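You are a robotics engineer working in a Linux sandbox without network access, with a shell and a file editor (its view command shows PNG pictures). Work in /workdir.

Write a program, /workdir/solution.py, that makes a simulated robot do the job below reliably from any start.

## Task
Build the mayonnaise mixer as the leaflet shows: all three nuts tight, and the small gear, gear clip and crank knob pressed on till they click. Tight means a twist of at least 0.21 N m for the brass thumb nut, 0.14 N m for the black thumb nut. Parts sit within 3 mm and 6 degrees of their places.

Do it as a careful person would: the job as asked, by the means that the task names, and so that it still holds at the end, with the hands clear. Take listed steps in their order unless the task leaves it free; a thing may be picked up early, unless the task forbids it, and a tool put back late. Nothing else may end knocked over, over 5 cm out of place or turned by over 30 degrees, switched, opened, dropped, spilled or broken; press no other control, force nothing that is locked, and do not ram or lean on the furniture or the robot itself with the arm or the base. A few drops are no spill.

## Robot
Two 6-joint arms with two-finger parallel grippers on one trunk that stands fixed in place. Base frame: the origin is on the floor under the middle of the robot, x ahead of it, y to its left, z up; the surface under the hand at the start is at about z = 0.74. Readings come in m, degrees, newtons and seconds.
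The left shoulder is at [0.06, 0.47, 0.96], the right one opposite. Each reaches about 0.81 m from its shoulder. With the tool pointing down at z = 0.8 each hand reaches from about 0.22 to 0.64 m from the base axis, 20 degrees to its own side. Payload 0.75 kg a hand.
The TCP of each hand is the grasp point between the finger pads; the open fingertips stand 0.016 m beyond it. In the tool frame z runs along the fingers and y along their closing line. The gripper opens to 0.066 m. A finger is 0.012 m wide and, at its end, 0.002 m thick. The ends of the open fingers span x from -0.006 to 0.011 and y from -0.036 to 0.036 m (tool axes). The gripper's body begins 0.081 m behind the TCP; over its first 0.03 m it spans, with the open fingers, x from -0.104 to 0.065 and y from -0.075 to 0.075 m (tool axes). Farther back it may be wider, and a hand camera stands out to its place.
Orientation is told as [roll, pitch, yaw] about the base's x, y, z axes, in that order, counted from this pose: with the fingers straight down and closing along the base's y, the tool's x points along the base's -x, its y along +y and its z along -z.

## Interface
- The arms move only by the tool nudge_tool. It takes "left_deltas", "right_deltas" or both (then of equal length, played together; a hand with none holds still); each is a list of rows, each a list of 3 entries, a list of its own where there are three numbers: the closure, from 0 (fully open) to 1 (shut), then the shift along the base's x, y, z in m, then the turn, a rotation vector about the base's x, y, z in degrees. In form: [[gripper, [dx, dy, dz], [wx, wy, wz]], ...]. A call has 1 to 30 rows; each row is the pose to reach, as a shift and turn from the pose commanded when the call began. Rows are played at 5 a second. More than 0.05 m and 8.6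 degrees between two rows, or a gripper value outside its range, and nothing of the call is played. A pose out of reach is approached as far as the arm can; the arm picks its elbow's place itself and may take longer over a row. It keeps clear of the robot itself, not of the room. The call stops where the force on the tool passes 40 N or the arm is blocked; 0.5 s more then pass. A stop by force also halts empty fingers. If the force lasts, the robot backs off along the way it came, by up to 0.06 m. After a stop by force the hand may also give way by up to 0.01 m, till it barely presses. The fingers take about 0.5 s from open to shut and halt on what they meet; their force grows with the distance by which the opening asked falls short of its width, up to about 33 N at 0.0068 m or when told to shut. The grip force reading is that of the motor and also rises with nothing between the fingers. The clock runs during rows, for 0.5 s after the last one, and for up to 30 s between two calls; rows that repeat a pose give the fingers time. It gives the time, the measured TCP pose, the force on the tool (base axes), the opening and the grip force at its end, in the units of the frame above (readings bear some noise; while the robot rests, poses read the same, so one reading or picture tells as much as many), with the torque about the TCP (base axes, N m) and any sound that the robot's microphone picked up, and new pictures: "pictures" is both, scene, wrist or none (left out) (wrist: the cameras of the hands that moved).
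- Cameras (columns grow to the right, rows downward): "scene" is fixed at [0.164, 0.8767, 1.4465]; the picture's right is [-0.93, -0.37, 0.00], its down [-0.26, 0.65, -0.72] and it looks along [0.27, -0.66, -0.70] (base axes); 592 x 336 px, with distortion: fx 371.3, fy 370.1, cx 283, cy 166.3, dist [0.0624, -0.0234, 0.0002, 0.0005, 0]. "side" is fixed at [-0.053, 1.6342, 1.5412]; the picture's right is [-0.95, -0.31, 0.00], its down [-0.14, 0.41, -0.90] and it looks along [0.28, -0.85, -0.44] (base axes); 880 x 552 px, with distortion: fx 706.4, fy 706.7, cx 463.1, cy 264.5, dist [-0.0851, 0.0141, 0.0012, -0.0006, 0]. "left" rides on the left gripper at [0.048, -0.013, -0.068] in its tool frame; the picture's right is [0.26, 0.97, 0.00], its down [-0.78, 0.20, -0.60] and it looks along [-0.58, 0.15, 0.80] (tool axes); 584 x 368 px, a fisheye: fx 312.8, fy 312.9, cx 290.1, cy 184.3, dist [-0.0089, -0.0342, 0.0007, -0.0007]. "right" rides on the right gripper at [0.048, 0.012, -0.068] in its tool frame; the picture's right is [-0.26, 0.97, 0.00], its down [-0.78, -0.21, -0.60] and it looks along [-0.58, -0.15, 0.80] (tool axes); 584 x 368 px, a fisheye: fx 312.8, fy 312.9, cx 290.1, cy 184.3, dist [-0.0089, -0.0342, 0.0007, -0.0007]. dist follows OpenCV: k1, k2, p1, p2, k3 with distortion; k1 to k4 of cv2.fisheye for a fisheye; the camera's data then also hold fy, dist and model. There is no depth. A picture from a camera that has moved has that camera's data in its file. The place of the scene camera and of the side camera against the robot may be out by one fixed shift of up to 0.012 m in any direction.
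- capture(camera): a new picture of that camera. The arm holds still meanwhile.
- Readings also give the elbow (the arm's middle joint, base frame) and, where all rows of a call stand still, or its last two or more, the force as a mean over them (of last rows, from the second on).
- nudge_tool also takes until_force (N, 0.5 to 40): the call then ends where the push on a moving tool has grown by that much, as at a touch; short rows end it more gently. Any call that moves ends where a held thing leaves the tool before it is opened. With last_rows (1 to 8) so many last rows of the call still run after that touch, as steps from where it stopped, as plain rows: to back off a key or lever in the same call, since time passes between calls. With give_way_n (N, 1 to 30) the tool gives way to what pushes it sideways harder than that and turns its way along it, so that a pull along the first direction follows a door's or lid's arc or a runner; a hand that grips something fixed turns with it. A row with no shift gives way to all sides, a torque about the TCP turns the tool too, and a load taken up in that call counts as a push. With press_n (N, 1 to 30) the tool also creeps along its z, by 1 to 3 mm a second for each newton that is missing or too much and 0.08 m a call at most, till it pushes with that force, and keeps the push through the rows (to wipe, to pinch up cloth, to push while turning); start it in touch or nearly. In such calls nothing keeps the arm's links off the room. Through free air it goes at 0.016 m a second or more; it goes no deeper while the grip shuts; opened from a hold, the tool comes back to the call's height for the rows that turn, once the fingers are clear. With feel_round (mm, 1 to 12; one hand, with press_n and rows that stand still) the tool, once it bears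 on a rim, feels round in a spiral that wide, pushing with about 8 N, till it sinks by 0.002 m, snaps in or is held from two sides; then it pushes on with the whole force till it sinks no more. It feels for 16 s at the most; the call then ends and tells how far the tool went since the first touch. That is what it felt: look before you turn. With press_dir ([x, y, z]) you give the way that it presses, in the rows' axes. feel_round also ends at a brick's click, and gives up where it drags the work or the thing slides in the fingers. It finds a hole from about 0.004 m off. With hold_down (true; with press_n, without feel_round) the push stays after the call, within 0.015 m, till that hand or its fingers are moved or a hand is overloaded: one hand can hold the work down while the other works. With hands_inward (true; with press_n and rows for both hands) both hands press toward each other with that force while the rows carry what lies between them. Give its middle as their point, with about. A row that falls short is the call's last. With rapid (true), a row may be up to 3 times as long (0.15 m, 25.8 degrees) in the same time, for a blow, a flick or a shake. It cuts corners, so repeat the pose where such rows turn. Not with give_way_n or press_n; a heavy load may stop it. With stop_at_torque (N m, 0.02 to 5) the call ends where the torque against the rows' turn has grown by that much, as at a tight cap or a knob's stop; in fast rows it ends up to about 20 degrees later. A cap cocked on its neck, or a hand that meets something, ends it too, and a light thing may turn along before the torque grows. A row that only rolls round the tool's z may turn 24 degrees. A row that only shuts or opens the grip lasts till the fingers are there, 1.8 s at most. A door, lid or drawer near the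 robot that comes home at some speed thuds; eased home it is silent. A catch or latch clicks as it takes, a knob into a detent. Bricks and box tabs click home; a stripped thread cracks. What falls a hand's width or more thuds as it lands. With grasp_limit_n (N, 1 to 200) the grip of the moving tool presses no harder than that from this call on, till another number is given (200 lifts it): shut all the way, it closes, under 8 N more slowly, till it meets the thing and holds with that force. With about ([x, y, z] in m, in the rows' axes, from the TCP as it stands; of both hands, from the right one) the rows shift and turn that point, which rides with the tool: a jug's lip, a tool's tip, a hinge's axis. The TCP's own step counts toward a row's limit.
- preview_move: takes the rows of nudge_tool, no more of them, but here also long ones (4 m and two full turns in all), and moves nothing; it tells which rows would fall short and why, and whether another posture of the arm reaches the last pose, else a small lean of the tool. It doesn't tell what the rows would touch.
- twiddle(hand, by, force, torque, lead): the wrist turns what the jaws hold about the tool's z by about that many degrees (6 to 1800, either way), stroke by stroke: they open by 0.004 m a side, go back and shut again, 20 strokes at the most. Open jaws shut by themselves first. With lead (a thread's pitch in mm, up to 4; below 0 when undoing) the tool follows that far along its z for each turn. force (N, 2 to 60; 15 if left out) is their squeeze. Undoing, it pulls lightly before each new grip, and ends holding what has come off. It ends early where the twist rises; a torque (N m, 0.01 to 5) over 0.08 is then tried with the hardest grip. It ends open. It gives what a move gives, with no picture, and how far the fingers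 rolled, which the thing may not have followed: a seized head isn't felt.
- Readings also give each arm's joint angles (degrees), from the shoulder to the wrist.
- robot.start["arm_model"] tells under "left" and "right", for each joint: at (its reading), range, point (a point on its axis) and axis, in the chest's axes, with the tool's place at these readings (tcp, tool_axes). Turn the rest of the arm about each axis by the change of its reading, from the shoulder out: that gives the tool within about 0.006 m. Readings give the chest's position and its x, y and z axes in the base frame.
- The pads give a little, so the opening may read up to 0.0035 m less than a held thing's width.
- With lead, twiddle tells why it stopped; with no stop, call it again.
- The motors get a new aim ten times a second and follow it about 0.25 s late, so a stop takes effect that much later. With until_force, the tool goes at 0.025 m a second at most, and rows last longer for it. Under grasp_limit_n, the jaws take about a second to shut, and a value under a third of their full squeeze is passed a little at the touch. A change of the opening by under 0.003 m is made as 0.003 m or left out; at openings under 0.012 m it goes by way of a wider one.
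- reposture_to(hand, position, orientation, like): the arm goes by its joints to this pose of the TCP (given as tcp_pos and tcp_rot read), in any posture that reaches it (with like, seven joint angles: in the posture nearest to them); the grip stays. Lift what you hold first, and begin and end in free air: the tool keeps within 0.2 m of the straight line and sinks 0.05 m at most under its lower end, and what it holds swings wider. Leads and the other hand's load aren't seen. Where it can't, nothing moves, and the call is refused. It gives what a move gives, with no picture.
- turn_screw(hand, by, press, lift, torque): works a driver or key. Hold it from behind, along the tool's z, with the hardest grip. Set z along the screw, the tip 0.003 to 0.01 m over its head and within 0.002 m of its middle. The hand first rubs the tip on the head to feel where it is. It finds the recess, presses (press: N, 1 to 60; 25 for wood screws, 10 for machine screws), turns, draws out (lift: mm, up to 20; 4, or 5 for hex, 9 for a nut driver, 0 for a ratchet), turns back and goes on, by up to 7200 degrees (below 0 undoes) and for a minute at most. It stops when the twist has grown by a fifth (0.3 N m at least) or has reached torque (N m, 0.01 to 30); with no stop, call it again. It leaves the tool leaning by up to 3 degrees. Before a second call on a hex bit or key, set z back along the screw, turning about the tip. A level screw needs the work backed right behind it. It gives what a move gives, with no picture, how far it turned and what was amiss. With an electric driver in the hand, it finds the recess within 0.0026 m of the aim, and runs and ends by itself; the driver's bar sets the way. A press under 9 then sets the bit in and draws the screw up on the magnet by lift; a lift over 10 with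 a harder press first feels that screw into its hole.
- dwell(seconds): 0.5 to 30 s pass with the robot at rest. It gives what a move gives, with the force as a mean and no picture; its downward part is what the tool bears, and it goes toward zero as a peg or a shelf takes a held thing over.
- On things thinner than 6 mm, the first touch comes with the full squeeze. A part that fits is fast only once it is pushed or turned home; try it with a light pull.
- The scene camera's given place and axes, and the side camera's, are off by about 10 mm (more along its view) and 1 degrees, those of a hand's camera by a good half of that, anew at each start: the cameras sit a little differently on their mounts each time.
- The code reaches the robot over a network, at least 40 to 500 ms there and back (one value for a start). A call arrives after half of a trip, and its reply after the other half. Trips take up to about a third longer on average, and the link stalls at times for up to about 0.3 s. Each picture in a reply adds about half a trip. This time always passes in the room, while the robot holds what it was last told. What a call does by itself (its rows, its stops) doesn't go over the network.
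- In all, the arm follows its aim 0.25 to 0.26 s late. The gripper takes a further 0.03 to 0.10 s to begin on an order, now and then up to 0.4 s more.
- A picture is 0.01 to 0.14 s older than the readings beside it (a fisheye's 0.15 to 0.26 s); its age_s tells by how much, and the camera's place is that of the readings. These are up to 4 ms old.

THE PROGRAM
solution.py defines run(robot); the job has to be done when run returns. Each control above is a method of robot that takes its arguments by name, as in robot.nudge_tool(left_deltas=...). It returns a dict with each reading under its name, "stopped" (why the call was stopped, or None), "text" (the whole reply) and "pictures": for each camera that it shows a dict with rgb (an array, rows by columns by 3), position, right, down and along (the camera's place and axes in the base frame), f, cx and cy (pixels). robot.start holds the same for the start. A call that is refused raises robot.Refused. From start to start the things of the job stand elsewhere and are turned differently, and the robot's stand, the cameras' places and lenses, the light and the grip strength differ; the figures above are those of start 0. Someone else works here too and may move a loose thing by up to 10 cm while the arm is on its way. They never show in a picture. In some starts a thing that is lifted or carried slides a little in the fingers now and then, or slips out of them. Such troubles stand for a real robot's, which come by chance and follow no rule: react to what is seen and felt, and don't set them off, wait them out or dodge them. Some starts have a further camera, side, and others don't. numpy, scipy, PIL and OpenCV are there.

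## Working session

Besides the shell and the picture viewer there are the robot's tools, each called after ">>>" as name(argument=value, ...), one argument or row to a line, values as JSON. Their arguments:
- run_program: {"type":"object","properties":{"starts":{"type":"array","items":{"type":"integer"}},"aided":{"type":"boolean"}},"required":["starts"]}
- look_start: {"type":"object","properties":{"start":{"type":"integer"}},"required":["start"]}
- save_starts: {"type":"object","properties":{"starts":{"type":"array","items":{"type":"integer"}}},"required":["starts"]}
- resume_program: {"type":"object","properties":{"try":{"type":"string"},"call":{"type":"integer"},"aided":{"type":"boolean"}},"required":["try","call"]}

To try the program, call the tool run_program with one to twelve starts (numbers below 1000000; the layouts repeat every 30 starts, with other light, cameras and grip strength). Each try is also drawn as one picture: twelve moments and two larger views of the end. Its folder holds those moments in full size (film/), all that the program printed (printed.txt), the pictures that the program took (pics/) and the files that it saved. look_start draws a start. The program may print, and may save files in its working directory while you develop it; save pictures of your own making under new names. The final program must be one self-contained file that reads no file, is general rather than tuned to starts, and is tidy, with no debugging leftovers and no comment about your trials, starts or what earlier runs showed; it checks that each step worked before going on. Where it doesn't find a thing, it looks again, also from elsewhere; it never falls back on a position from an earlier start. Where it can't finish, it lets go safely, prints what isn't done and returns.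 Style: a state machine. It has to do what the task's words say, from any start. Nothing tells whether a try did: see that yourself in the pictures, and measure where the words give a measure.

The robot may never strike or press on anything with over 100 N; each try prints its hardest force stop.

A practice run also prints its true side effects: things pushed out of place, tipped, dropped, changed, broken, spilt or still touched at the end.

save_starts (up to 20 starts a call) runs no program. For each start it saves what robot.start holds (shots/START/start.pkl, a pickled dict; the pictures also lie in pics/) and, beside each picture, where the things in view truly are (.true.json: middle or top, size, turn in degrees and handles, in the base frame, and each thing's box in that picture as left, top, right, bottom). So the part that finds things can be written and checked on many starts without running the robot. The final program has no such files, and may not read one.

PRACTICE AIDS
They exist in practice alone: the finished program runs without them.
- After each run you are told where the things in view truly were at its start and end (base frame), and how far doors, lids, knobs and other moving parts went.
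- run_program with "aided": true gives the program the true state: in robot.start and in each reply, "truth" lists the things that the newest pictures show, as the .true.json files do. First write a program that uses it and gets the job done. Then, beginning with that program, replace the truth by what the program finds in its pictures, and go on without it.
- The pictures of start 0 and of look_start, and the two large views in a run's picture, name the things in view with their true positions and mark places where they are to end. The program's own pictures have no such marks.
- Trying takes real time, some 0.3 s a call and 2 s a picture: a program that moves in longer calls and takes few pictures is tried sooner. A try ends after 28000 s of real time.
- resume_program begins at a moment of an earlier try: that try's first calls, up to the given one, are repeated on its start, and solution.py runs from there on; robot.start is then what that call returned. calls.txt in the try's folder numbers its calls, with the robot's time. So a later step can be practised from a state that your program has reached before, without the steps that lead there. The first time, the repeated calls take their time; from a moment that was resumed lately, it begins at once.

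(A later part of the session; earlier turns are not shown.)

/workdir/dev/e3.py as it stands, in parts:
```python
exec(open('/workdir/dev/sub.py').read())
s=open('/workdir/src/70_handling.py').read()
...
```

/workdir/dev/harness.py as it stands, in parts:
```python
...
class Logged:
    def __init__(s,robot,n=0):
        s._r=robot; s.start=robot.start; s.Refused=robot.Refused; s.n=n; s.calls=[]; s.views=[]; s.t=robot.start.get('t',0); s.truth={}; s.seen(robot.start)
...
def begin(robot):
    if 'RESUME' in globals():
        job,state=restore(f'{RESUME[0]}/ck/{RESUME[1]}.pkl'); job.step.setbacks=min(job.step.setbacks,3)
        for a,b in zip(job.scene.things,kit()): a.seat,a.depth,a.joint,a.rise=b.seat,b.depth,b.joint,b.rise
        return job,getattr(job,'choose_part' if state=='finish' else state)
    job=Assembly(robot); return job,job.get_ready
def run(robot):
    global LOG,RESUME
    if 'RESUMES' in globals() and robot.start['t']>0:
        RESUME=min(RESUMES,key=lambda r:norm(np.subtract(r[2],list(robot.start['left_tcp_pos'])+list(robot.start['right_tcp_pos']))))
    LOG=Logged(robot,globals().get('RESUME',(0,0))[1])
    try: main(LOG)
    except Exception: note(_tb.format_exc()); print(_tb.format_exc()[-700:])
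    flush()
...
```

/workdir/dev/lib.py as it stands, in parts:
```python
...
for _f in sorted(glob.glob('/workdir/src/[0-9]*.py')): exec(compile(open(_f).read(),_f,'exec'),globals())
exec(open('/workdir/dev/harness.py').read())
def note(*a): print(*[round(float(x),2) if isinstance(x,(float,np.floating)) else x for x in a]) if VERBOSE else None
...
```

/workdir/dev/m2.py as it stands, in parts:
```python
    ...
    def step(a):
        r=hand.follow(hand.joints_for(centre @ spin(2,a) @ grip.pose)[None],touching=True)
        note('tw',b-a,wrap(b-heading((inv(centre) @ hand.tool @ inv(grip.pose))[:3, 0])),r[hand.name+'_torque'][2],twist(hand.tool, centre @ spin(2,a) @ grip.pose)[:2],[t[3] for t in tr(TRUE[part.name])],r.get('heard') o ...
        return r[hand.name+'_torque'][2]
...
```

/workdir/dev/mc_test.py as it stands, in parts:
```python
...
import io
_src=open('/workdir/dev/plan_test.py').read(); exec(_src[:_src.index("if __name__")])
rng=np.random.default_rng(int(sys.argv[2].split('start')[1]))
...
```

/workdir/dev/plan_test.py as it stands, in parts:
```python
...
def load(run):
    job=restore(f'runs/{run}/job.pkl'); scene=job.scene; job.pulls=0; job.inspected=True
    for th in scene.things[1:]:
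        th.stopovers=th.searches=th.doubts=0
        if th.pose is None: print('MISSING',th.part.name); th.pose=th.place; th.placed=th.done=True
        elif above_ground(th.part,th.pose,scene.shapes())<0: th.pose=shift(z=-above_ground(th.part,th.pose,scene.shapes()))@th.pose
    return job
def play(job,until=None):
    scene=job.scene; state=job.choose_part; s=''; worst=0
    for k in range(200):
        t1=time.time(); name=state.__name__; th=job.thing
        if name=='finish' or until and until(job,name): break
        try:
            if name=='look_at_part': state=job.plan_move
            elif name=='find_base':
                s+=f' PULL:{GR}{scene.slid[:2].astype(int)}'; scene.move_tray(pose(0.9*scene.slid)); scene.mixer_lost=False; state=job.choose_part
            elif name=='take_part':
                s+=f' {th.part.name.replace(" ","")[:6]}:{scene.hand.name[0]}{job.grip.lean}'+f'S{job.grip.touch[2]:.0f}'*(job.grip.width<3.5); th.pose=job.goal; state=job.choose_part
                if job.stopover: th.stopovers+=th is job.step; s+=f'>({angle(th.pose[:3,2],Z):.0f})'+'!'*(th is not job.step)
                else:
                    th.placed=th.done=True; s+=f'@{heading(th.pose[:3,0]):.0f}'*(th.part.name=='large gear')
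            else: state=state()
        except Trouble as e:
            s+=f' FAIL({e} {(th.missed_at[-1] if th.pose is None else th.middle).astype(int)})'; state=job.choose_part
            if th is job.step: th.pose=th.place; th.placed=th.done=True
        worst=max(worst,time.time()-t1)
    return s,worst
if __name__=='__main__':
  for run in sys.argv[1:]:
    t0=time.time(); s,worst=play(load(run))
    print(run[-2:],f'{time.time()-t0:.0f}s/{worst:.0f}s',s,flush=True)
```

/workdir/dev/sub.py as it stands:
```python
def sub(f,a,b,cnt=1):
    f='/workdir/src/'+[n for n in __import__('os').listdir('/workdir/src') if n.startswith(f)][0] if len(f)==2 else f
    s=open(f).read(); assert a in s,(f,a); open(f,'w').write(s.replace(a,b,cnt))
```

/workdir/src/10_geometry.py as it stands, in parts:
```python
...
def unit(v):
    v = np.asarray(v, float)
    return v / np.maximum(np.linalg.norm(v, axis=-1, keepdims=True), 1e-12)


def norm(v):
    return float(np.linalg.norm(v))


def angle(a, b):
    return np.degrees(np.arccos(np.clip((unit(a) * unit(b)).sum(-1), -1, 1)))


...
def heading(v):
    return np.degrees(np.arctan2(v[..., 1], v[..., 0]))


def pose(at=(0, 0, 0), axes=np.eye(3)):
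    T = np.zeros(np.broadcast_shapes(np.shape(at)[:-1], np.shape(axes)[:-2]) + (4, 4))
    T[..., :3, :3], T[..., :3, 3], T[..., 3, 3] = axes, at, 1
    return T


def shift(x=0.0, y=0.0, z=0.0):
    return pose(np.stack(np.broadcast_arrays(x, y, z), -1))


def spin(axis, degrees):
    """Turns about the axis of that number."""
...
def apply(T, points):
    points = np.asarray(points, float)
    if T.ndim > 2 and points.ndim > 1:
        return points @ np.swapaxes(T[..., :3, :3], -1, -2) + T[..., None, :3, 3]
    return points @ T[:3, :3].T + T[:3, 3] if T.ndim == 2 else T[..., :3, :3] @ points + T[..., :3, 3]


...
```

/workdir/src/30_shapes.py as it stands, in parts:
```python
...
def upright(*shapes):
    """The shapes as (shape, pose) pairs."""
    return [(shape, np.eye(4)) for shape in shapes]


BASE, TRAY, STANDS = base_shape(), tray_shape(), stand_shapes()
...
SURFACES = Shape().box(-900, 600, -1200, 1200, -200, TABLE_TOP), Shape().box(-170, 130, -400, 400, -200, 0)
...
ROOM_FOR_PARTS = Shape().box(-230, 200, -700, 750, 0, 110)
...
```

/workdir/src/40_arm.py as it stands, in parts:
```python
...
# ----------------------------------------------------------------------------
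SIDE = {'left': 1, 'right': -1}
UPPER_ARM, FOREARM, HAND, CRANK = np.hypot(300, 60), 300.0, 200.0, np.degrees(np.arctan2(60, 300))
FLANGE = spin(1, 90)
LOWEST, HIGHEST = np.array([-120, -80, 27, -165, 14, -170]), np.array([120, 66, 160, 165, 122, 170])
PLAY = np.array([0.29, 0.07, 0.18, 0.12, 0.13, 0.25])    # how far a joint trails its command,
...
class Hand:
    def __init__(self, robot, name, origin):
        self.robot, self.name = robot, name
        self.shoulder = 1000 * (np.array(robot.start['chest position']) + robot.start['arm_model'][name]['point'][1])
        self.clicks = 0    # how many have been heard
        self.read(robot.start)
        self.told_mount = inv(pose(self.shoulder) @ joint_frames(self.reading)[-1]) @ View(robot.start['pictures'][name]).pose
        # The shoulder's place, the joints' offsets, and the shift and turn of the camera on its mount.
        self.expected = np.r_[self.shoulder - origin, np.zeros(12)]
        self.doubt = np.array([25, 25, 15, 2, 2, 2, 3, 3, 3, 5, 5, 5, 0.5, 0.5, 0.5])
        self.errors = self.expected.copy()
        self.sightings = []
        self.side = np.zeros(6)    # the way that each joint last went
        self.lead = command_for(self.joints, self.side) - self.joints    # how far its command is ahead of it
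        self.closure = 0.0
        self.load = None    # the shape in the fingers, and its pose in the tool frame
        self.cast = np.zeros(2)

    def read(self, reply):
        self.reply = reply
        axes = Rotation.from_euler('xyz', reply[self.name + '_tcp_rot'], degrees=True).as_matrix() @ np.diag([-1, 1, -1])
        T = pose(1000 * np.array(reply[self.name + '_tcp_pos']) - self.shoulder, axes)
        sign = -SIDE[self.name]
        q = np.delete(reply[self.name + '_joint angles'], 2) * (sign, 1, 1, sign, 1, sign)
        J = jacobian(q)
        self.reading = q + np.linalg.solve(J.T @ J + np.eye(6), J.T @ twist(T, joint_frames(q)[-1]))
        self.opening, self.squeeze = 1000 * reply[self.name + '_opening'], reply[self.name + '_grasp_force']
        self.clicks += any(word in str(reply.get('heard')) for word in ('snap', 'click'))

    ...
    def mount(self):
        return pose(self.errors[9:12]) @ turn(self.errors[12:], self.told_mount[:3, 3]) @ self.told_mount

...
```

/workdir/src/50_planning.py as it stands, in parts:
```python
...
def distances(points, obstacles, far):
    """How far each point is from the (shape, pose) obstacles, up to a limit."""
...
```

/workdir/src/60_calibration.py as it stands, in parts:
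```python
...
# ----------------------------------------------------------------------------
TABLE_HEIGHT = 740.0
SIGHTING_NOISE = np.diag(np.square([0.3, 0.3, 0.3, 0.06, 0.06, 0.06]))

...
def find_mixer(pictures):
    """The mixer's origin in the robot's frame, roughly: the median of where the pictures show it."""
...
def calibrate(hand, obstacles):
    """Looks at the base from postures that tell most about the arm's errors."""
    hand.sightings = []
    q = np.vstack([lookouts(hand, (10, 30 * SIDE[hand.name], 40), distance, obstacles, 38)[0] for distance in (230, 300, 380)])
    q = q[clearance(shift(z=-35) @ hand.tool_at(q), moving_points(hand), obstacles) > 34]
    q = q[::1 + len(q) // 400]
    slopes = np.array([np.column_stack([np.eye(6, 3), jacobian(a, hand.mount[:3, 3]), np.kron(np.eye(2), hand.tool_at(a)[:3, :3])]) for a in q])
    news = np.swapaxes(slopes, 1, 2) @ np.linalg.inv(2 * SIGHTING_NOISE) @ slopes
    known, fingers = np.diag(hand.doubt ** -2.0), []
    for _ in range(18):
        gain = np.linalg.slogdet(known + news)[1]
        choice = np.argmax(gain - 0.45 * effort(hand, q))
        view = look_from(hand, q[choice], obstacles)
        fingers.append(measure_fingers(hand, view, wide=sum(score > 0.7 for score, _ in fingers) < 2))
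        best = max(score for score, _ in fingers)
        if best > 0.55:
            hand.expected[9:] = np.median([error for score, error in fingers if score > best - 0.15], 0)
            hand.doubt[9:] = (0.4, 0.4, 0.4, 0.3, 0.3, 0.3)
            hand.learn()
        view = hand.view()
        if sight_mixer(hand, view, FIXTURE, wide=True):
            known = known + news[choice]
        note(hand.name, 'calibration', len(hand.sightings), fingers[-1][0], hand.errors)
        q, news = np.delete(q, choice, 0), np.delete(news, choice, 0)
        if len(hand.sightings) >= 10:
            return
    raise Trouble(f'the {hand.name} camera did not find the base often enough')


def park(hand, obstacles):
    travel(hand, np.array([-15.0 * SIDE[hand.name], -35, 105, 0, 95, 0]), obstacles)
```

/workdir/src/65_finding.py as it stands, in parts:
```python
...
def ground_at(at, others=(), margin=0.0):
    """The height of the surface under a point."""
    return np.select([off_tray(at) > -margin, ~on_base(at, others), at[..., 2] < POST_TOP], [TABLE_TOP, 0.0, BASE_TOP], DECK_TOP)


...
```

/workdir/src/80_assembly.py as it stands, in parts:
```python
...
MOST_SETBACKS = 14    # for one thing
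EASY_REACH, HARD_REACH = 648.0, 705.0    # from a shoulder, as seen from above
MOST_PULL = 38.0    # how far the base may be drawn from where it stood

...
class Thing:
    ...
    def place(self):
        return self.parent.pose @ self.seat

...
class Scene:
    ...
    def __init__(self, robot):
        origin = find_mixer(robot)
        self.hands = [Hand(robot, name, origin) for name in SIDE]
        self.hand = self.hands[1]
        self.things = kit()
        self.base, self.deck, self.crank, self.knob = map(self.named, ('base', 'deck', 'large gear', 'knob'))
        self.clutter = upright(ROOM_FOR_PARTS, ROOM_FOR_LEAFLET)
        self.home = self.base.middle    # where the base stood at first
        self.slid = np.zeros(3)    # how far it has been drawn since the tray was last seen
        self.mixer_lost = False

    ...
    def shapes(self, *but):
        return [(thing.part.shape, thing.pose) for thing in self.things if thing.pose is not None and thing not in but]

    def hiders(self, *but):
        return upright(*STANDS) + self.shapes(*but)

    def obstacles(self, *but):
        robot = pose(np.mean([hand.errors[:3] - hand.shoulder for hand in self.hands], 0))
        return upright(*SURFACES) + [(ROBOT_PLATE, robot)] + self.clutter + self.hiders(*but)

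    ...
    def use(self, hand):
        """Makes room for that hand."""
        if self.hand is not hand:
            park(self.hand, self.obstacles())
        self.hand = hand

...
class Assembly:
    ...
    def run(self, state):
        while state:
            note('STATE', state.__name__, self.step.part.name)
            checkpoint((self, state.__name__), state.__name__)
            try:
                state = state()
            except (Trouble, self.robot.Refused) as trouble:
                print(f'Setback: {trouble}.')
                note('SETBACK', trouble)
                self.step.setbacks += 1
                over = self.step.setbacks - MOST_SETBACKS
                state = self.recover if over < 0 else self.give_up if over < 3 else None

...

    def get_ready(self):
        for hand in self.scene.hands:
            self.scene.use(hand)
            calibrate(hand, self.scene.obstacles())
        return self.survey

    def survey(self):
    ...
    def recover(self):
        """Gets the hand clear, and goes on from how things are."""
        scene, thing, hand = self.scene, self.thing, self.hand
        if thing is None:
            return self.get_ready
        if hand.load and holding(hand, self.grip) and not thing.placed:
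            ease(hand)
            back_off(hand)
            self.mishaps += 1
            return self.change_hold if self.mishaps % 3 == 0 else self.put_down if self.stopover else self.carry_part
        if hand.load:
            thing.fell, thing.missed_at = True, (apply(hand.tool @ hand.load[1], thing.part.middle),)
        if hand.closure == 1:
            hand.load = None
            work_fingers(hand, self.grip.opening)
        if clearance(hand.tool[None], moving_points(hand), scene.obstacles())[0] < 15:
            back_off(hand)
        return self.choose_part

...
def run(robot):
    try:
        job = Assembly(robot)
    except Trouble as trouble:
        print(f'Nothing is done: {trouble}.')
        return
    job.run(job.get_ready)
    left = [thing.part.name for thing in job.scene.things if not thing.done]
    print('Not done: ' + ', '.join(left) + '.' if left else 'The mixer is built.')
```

```bash
cd /workdir && cat > /tmp/e1.py <<'EOF'
exec(open('/workdir/dev/sub.py').read())
sub('40',"""    def __init__(self, robot, name, origin):""","""    def __init__(self, robot, name):""")
sub('40',"""        # The shoulder's place, the joints' offsets, and the shift and turn of the camera on its mount.
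        self.expected = np.r_[self.shoulder - origin, np.zeros(12)]
        self.doubt = np.array([25, 25, 15, 2, 2, 2, 3, 3, 3, 5, 5, 5, 0.5, 0.5, 0.5])
        self.errors = self.expected.copy()
        self.sightings = []
        self.side""","""        self.expect(np.array([EASY_REACH, 0, TABLE_HEIGHT]))    # till the mixer is found, only the height counts
        self.side""")
sub('40',"""    def read(self, reply):
        self.reply = reply""","""    def expect(self, origin):
        \"\"\"Begins with the mixer's rough place in the robot's frame. The errors are the shoulder's place, the joints'
        offsets, and the shift and turn of the camera on its mount.\"\"\"
        self.expected = np.r_[self.shoulder - origin, np.zeros(12)]
        self.doubt = np.array([25, 25, 15, 2, 2, 2, 3, 3, 3, 5, 5, 5, 0.5, 0.5, 0.5])
        self.errors = self.expected.copy()
        self.sightings = []

    def read(self, reply):
        self.reply = reply""")
sub('40',"""SIDE = {'left': 1, 'right': -1}
""","""SIDE = {'left': 1, 'right': -1}
TABLE_HEIGHT = 740.0
EASY_REACH, HARD_REACH = 648.0, 705.0    # from a shoulder, as seen from above
""")
sub('60',"TABLE_HEIGHT = 740.0\n","")
sub('80',"EASY_REACH, HARD_REACH = 648.0, 705.0    # from a shoulder, as seen from above\n","")
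sub('60',"""    hand.sightings = []
    q = np.vstack""","""    q = np.vstack""")
sub('60',"""    for _ in range(18):
        gain""","""    while len(fingers) < 6 + 1.3 * len(hand.sightings):
        gain""")
sub('80',"""        origin = find_mixer(robot)
        self.hands = [Hand(robot, name, origin) for name in SIDE]""","""        self.hands = [Hand(robot, name) for name in SIDE]""")
sub('80',"""    def get_ready(self):
        for hand in self.scene.hands:
            self.scene.use(hand)
            calibrate(hand, self.scene.obstacles())
        return self.survey
""","""    def locate_mixer(self):
        \"\"\"Finds the base roughly with all cameras. Before another look, one of the hands goes elsewhere.\"\"\"
        hands, pictures = self.scene.hands, self.robot.start['pictures']
        if self.step.setbacks:
            park(hands[self.step.setbacks % 2], upright(*SURFACES, ROOM_FOR_PARTS))
            pictures = {name: self.robot.capture(camera=name)['pictures'][name] for name in pictures}
        origin = find_mixer(pictures.values())
        for hand in hands:
            hand.expect(origin)
        return self.calibrate_arms

    def calibrate_arms(self):
        for hand in self.scene.hands:
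            self.scene.use(hand)
            calibrate(hand, self.scene.obstacles())
        return self.survey
""")
sub('80',"return self.get_ready","return self.locate_mixer")
sub('80',"""    try:
        job = Assembly(robot)
    except Trouble as trouble:
        print(f'Nothing is done: {trouble}.')
        return
    job.run(job.get_ready)""","""    job = Assembly(robot)
    job.run(job.locate_mixer)""")
sub('/workdir/dev/harness.py',"job.get_ready","job.locate_mixer")
EOF
python3 /tmp/e1.py && grep -n "get_ready" -r src dev/*.py | head; grep -h "calibration" runs/031_start*/log.txt | awk '{print $4,$6}' | sort | uniq -c | head -40; for f in runs/03[01]_start*/log.txt; do grep -c "left calibration" $f; grep -c "right calibration" $f; done | sort | uniq -c
```

```text
dev/aid.py:43:    job=Assembly(robot); return job,job.get_ready
dev/m_data.py:3:    LOG.tag='cal'; job.get_ready(); LOG.tag='survey'; job.survey(); checkpoint((job,'choose_part'))
     12 left 1
     12 left 10
     12 left 2
     12 left 3
     12 left 4
     12 left 5
     12 left 6
     12 left 7
     12 left 8
     12 left 9
     12 right 1
     12 right 10
     12 right 2
     12 right 3
     12 right 4
     12 right 5
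     12 right 6
     12 right 7
     12 right 8
     12 right 9
     48 10
```

```bash
cd /workdir && cat dev/slips.py; ls runs | sed 's/_start.*//' | uniq -c
```

```text
exec(open('/workdir/dev/lib.py').read())
import re
for f in sorted(glob.glob('runs/0*_start*/log.pkl')):
    run=f.split('/')[1]; st=int(run.split('start')[1])
    if int(run[:3])<int(sys.argv[1]): continue
    log=loadlog(run); O=true_origin(st); lines=open(f'runs/{run}/log.txt').read().split('\n'); calls=log['calls']
    states=[(int(l[1:].split()[0]),l.split('STATE ')[1]) for l in lines if 'STATE ' in l]
    for i,c in enumerate(calls):
        r=c['rep']
        if 'left the' in str(r.get('stopped')):
            hand='left' if 'left_deltas' in c['kw'] else 'right'; st_=[s for n,s in states if n<c['n']][-1]; name=st_.split(' ',1)[1]
            after=[t for d in calls[i+1:i+8] for t in d['rep'].get('truth',[]) if t['name']==TRUE.get(name,name)][-2:]
            print(run,c['n'],st_,'tcp',(np.array(r[hand+'_tcp_pos'])*1000-O).round(),'->',{(tuple((np.array(t['centre'])*1000-O).round().tolist()),t['tilt']) for t in after},r.get('heard',''))
      1 003
      1 004
      3 005
      2 006
      1 007
      4 008
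      3 009
      1 010
      1 011
      1 012
      1 013
      1 014
      1 015
      1 016
      3 017
      6 018
      2 019
     11 020
      6 021
      1 022
      1 023
     12 024
      3 025
     12 026
      6 028
      1 029
     12 030
     12 031
     12 032
```

```bash
cd /workdir; export OMP_NUM_THREADS=1 OPENBLAS_NUM_THREADS=1; python3 dev/slips.py 21 2>&1 | sed 's/np.float64//g' | cut -c1-200; for r in runs/032_*; do echo "$r: $(sort $r/printed.txt | uniq -c | sed 's/Setback: //' | tr -s ' ' | tr '\n' '|' | cut -c1-400)"; done
```

```text
021_start55 841 turn_nut black nut tcp [ 92.  -2. 167.] -> {((96.0, 0.0, 148.0), 0)} 
021_start55 965 turn_nut black nut tcp [ 94.  -5. 170.] -> {((96.0, 0.0, 148.0), 0)} 
021_start56 302 turn_nut brass nut tcp [  -2. -104.  135.] -> {((-15.0, 86.0, 125.0), 0), ((-15.0, -84.0, 125.0), 0)} 
021_start56 328 turn_nut brass nut tcp [-24. -64. 135.] -> {((-15.0, 85.0, 125.0), 0), ((-15.0, -85.0, 125.0), 0)} 
021_start57 90 carry_part collar tcp [-45.  -6. 165.] -> {((162.0, 256.0, 2.0), 9)} 
024_start54 440 carry_part middle gear tcp [ 73. -50. 199.] -> {((76.0, -68.0, 23.0), 0)} thud
024_start58 94 take_part collar tcp [139. 352.  51.] -> {((94.0, 339.0, 7.0), 0)} 
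024_start59 51 take_part jar tcp [ 40. 156.  92.] -> {((54.0, 194.0, 37.0), 0)} 
024_start62 134 take_part brass nut tcp [-158.  -96.   61.] -> {((-166.0, -384.0, 7.0), 0), ((-170.0, -94.0, 7.0), 0)} 
024_start62 166 carry_part brass nut tcp [ -27. -270.  144.] -> {((-78.0, -306.0, 14.0), 149), ((-170.0, -94.0, 7.0), 0)} 
024_start67 273 turn_nut brass nut tcp [-19.  82. 150.] -> {((-13.0, 84.0, 125.0), 0), ((-147.0, -412.0, -2.0), 24)} 
026_start68 117 carry_part beater tcp [-144.  140.  198.] -> {((-132.0, 167.0, 61.0), 7)} 
026_start68 134 carry_part beater tcp [-141.  139.  200.] -> {((-135.0, 168.0, 62.0), 10)} 
026_start68 150 carry_part beater tcp [-143.  141.  201.] -> {((-142.0, 173.0, 62.0), 12)} 
026_start68 363 carry_part brass nut tcp [-68. -72. 210.] -> {((-66.0, -154.0, 7.0), 180), ((-173.0, -365.0, 7.0), 0)} thud
030_start106 402 carry_part large gear tcp [ -67. -159.  236.] -> {((-70.0, -151.0, 11.0), 0)} thud
030_start111 96 put_down collar tcp [-33. 248.  51.] -> {((20.0, 235.0, 7.0), 0)} 
030_start111 111 take_part collar tcp [-30. 243.  51.] -> {((17.0, 233.0, 7.0), 0)} 
030_start111 127 take_part collar tcp [ 42. 186.  51.] -> {((16.0, 231.0, 7.0), 0)} 
030_start111 231 carry_part brass nut tcp [-67. -33. 237.] -> set() thud, thud, thud, thud
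030_start127 867 carry_part needle tcp [-54. 275. 160.] -> {((-40.0, 60.0, 147.0), 4), ((-47.0, 343.0, 6.0), 83)} 
runs/032_start189:  10 the beater is not where it was.| 1 the clip is not before the fingers.| 3 there is no way to take the beater.| 1 The mixer is built.|
runs/032_start190:  2 the needle is not where it was.| 1 the right arm did not get through (stopped in row 5 (right hand): the held thing left the tool; the commanded pose is now the measured one).| 1 The mixer is built.|
runs/032_start191:  1 the fingers missed the black nut.| 1 The mixer is built.|
runs/032_start192:  1 the needle is not to be seen.| 1 the needle is not where it was.| 1 The mixer is built.|
runs/032_start193:  1 Not done: brass nut, brass nut, small gear, middle gear, clip, large gear, black nut, knob, oil dripper, lemon dripper, needle, needle.| 1 the brass nut is not to be seen.| 4 the brass nut is not where it was.| 1 the jar is not where it was.| 1 the left arm did not get through (stopped in row 8 (left hand): the held thing left the tool; the commanded pose is now the measured one).| 8 there is n
runs/032_start194:  1 The mixer is built.|
runs/032_start195:  1 Not done: jar, beater, collar, deck, brass nut, brass nut, small gear, middle gear, clip, large gear, black nut, knob, oil dripper, lemon dripper, needle, needle.| 14 the left camera did not find the base often enough.|
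runs/032_start196:  1 the fingers missed the black nut.| 1 The mixer is built.|
runs/032_start197:  1 Not done: middle gear, clip, large gear, black nut, knob, oil dripper, lemon dripper, needle, needle.| 1 the fingers missed the middle gear.| 5 the middle gear is not where it was.| 1 the right arm did not get through (stopped in row 15 (right hand): the held thing left the tool; the commanded pose is now the measured one).| 7 there is no way to take the middle gear.|
runs/032_start198:  1 the collar is not before the fingers.| 1 the collar is not where it was.| 1 the needle is not where it was.| 1 The mixer is built.|
runs/032_start199:  1 Not done: lemon dripper, needle, needle.| 1 the left hand did not get through (stopped in row 7 (left hand): the held thing left the tool; the commanded pose is now the measured one).| 1 the lemon dripper is not to be seen.| 4 the lemon dripper is not where it was.| 8 there is no way to take the lemon dripper.|
runs/032_start200:  2 the beater is not where it was.| 6 the needle is not where it was.| 3 the right arm did not get through (out of reach).| 1 The mixer is built.|
```

```bash
cd /workdir && ls runs/*/job.pkl | tr '\n' ' '; cat > dev/drop_test.py <<'EOF'
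"""drop_test.py N out runs... : the planner with each part dropped at random on its way"""
import io
_src=open('/workdir/dev/plan_test.py').read(); exec(_src[:_src.index("if __name__")])
def clone(job):
    b=io.BytesIO(); _P(b).dump(job); b.seek(0); return _U(b).load()
TILTS={'brass nut':(0,0,180,180,149,90),'black nut':(0,0,180,180,149,90),'small gear':(0,0,123,123,180,90),'middle gear':(0,),'clip':(0,90,90,180),
       'large gear':(0,),'knob':(85,),'oil dripper':(90,),'lemon dripper':(90,),'needle':(83,),'beater':(0,90,102),'collar':(0,),'jar':(0,)}
def gap_to(sc,th,T):
    skin=apply(T,th.part.shape.skin); oth=[p for p in sc.hiders(th)+sc.clutter if p[0] is not BASE]
    base=[(BASE,shift(z=-0.0)@sc.base.pose)]
    return min(distances(np.vstack([skin,apply(T,th.part.core)]),oth+base,10).min(), distances(np.vstack([apply(S,s.skin) for s,S in sc.hiders(th)]),[(th.part.shape,T)],10).min())
def settle_at(sc,th,R,xy):
    T=pose((*xy,0))@R; skin=apply(T,th.part.shape.skin); m=apply(T,th.part.middle)
    g=ground_at(np.array([*m[:2],20.0]),sc.shapes())
    T=shift(z=g+0.01-skin[:,2].min())@T; skin=apply(T,th.part.shape.skin)
    if (skin[:,2]-ground_at(skin)).min()<-0.01 or gap_to(sc,th,T)<0.2: return None
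    if norm(m[:2]-sc.base.pose[:2,3])<58 and th.part.name not in('jar',): return None
    return T
def dropped(sc,th,rng):
    for _ in range(200):
        share=rng.choice([0,rng.uniform(0,0.95),rng.uniform(0,0.95)]); xy=(th.middle+share*(th.place[:3,3]-th.middle))[:2]+rng.normal(0,12+30*(share>0),2)
        tilt=rng.choice(TILTS[th.part.name]); R=spin(2,rng.uniform(0,360))@spin(1,tilt)@spin(2,th.part.period/2 if tilt else 0)@pose(-th.part.middle)
        T=settle_at(sc,th,R,xy)
        if T is None or xy[0]<-200: continue
        if 45<tilt<135 and rng.random()<0.6:
            way=unit(np.cross(T[:3,2],Z))[:2]
            for k in range(1,int(rng.uniform(10,60))):
                T2=settle_at(sc,th,R,xy+2*k*way)
                if T2 is None or abs(T2[2,3]-T[2,3])>1 and T2[2,3]>T[2,3] or (xy+2*k*way)[0]<-200: break
                T=T2
        return T
def attempt(job,k,T):
    j=clone(job); th=j.scene.things[k]; th.pose=T; th.fell=True
    s,_=play(j,lambda j,name: th.done); return s
if __name__=='__main__':
  out=sys.argv[2]; os.makedirs(out,exist_ok=True)
  for run in sys.argv[3:]:
    rng=np.random.default_rng(int(run.split('start')[1])); job=load(run); t0=time.time(); n=0
    for k in range(1,len(job.scene.things)):
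        play(job,lambda j,name: j.step is j.scene.things[k] and name=='look_at_part' and j.thing is j.step)
        th=job.scene.things[k]
        if th.done or th.part.name=='deck': continue
        with open(f'{out}/{run[-2:]}_{k}.job','wb') as f: _P(f).dump(job)
        cases=[]
        for _ in range(int(sys.argv[1])):
            T=dropped(job.scene,th,rng)
            if T is None: continue
            s=attempt(job,k,T); n+=1; cases.append((T,s))
            print('FAIL' if 'FAIL' in s else 'ok  ',run[-2:],k,len(cases)-1,th.part.name,apply(T,th.part.middle).round(),round(angle(T[:3,2],Z)),round(heading(T[:3,2])),f'gap {gap_to(job.scene,th,T):.1f}',s[:110],flush=True)
        pickle.dump(cases,open(f'{out}/{run[-2:]}_{k}.cases','wb'))
    print(run[-2:],n,f'{time.time()-t0:.0f}s',flush=True)
EOF
export OMP_NUM_THREADS=1 OPENBLAS_NUM_THREADS=1; R=($(ls runs/*/job.pkl | cut -d/ -f2)); echo ${#R[@]}; timeout 300 python3 dev/drop_test.py 2 v/drops ${R[0]} 2>&1 | tail -40
```

```text
runs/019_start36/job.pkl runs/019_start37/job.pkl runs/020_start38/job.pkl runs/020_start39/job.pkl runs/020_start40/job.pkl runs/020_start41/job.pkl runs/020_start42/job.pkl runs/020_start43/job.pkl runs/020_start44/job.pkl runs/020_start45/job.pkl runs/020_start46/job.pkl runs/020_start47/job.pkl runs/020_start48/job.pkl runs/021_start49/job.pkl runs/021_start52/job.pkl runs/021_start53/job.pkl runs/021_start55/job.pkl runs/021_start56/job.pkl runs/021_start57/job.pkl runs/024_start50/job.pkl runs/024_start51/job.pkl runs/024_start54/job.pkl runs/024_start58/job.pkl runs/024_start59/job.pkl runs/024_start60/job.pkl runs/024_start61/job.pkl runs/024_start62/job.pkl runs/024_start63/job.pkl runs/024_start67/job.pkl runs/024_start85/job.pkl runs/024_start87/job.pkl runs/025_start84/job.pkl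 runs/025_start91/job.pkl runs/025_start97/job.pkl runs/026_start64/job.pkl runs/026_start65/job.pkl runs/026_start66/job.pkl runs/026_start69/job.pkl runs/026_start70/job.pkl runs/026_start71/job.pkl 40
ok   36 1 0 jar [ 42. 206.  15.] 0 0 gap 10.0  jar:l-36
ok   36 1 1 jar [ 97. 194.  15.] 0 0 gap 10.0  jar:l-36
ok   36 2 0 beater [-155.  149.   57.] 0 0 gap 10.0  beater:r-10
ok   36 2 1 beater [-79. 161.  31.] 102 167 gap 4.9  beater:r52
ok   36 3 0 collar [ 63. 321.   9.] 0 0 gap 10.0  collar:l-36
ok   36 3 1 collar [ 36. 216.   9.] 0 0 gap 10.0  collar:l-36
ok   36 5 0 brass nut [-111. -334.    9.] 0 0 gap 10.0  brassn:r-20
ok   36 5 1 brass nut [-37. -78.  27.] 0 0 gap 0.5  brassn:r-36
ok   36 6 0 brass nut [ -84. -344.    9.] 0 0 gap 10.0  brassn:r0
ok   36 6 1 brass nut [ -91. -295.   15.] 90 165 gap 10.0  brassn:r44
ok   36 7 0 small gear [ 159. -254.   -4.] 0 0 gap 10.0  smallg:r-10
ok   36 7 1 small gear [ 172. -253.   -4.] 0 0 gap 10.0  smallg:r-10
ok   36 8 0 middle gear [ 195. -285.   -7.] 0 0 gap 10.0  middle:r-20
ok   36 8 1 middle gear [ 307. -274.   -7.] 0 0 gap 10.0  middle:r-44
ok   36 9 0 clip [-89. -57.   6.] 0 0 gap 6.5  clip:r-28
FAIL 36 9 1 clip [  49. -133.    8.] 180 -158 gap 10.0  FAIL(there is no way to take the clip [  49 -133    7])
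ok   36 10 0 large gear [-126. -175.    6.] 0 0 gap 10.0  largeg:r-28@0
ok   36 10 1 large gear [-109. -163.    6.] 0 0 gap 10.0  largeg:r-28@0
ok   36 11 0 black nut [-149.  -54.    9.] 0 0 gap 10.0  blackn:r-28
ok   36 11 1 black nut [-71. -57.  27.] 0 0 gap 1.4  blackn:r-28
ok   36 12 0 knob [-99.   9.  11.] 85 27 gap 0.3  knob:r-108>(85) knob:r-44
ok   36 12 1 knob [-132.   44.   11.] 85 -179 gap 9.5  knob:r60
ok   36 13 0 oil dripper [-71.  86.  33.] 90 57 gap 1.4  oildri:l-44
FAIL 36 13 1 oil dripper [-104.  173.   15.] 90 94 gap 0.8  FAIL(there is no way to take the oil dripper [-103  172   14])
ok   36 14 0 lemon dripper [-126.  201.   15.] 90 -115 gap 10.0  lemond:r60
ok   36 14 1 lemon dripper [-56. 233.  15.] 90 -168 gap 10.0  lemond:l-44
ok   36 15 0 needle [-57. 295.   8.] 83 40 gap 1.3  needle:l36
ok   36 15 1 needle [-83. 335.   8.] 83 154 gap 4.4  needle:l68
ok   36 16 0 needle [-129.  259.    8.] 83 171 gap 0.7  needle:l-84>(83) needle:l-52
ok   36 16 1 needle [-165.  320.    8.] 83 -174 gap 5.7  needle:l60
36 30 17s
```

```bash
cd /workdir && python3 - <<'EOF'
import glob
R={}
for f in sorted(glob.glob('runs/*/job.pkl')):
    r=f.split('/')[1]; R[int(r.split('start')[1])%30]=r
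L=[R[k] for k in sorted(R)]; print(len(L))
open('v/runsA','w').write(' '.join(L[::2])); open('v/runsB','w').write(' '.join(L[1::2]))
EOF
export OMP_NUM_THREADS=1 OPENBLAS_NUM_THREADS=1; rm -rf v/drops; (python3 dev/drop_test.py 5 v/drops $(cat v/runsA) > v/dropA.txt 2>&1 &) ; timeout 570 python3 dev/drop_test.py 5 v/drops $(cat v/runsB) > v/dropB.txt 2>&1; cat v/drop[AB].txt | grep -c "^ok"; cat v/drop[AB].txt | grep -c "^FAIL"; grep -v "^ok\|^FAIL" v/drop[AB].txt | tail -40
```

```text
30
1857
307
v/dropA.txt:60 75 40s
v/dropA.txt:62 75 31s
v/dropA.txt:64 75 29s
v/dropA.txt:66 75 36s
v/dropA.txt:38 75 36s
v/dropA.txt:70 75 38s
v/dropA.txt:42 75 30s
v/dropA.txt:44 75 44s
v/dropA.txt:46 75 44s
v/dropA.txt:48 75 33s
v/dropA.txt:50 75 47s
v/dropA.txt:52 75 41s
v/dropA.txt:84 75 26s
v/dropA.txt:56 75 40s
v/dropA.txt:58 75 51s
v/dropB.txt:91 75 36s
v/dropB.txt:63 75 40s
v/dropB.txt:65 75 36s
v/dropB.txt:97 75 41s
v/dropB.txt:69 75 44s
v/dropB.txt:71 75 42s
v/dropB.txt:43 75 36s
v/dropB.txt:45 75 37s
v/dropB.txt:47 75 39s
v/dropB.txt:49 75 37s
v/dropB.txt:51 75 64s
v/dropB.txt:53 75 46s
v/dropB.txt:85 75 35s
```

```bash
cd /workdir; sleep 45; pgrep -fa drop_test; cat > dev/drop_sum.py <<'EOF'
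import sys,re,collections
C=collections.defaultdict(lambda:[0,0,0])
for f in sys.argv[1:]:
    for l in open(f):
        m=re.match(r'(ok  |FAIL) (\d+) (\d+) (\d+) (.*?) \[(.*?)\] (\d+) (-?\d+) gap (\S+)',l)
        if not m: continue
        name=m[5].replace('oil ','').replace('lemon ','').replace('brass ','').replace('black ','')
        c=C[name,int(m[7])]; c[0]+=1; c[1]+=m[1]=='FAIL'; c[2]+=m[1]=='FAIL' and float(m[9])>=9.9
for k in sorted(C): print(k,'n',C[k][0],'fail',C[k][1],'of them free',C[k][2])
print(sum(c[1] for c in C.values()),'/',sum(c[0] for c in C.values()))
EOF
python3 dev/drop_sum.py v/drop[AB].txt
```

```text
('beater', 0) n 33 fail 0 of them free 0
('beater', 90) n 68 fail 2 of them free 0
('beater', 102) n 44 fail 4 of them free 0
('clip', 0) n 35 fail 4 of them free 0
('clip', 90) n 79 fail 25 of them free 4
('clip', 180) n 31 fail 31 of them free 18
('collar', 0) n 145 fail 0 of them free 0
('dripper', 90) n 289 fail 18 of them free 0
('jar', 0) n 145 fail 0 of them free 0
('knob', 85) n 145 fail 24 of them free 2
('large gear', 0) n 145 fail 1 of them free 1
('middle gear', 0) n 145 fail 4 of them free 3
('needle', 83) n 280 fail 17 of them free 4
('nut', 0) n 145 fail 2 of them free 0
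('nut', 90) n 70 fail 5 of them free 0
('nut', 149) n 83 fail 16 of them free 6
('nut', 180) n 137 fail 129 of them free 97
('small gear', 0) n 47 fail 1 of them free 0
('small gear', 90) n 27 fail 6 of them free 4
('small gear', 123) n 46 fail 17 of them free 6
('small gear', 180) n 25 fail 1 of them free 0
307 / 2164
```

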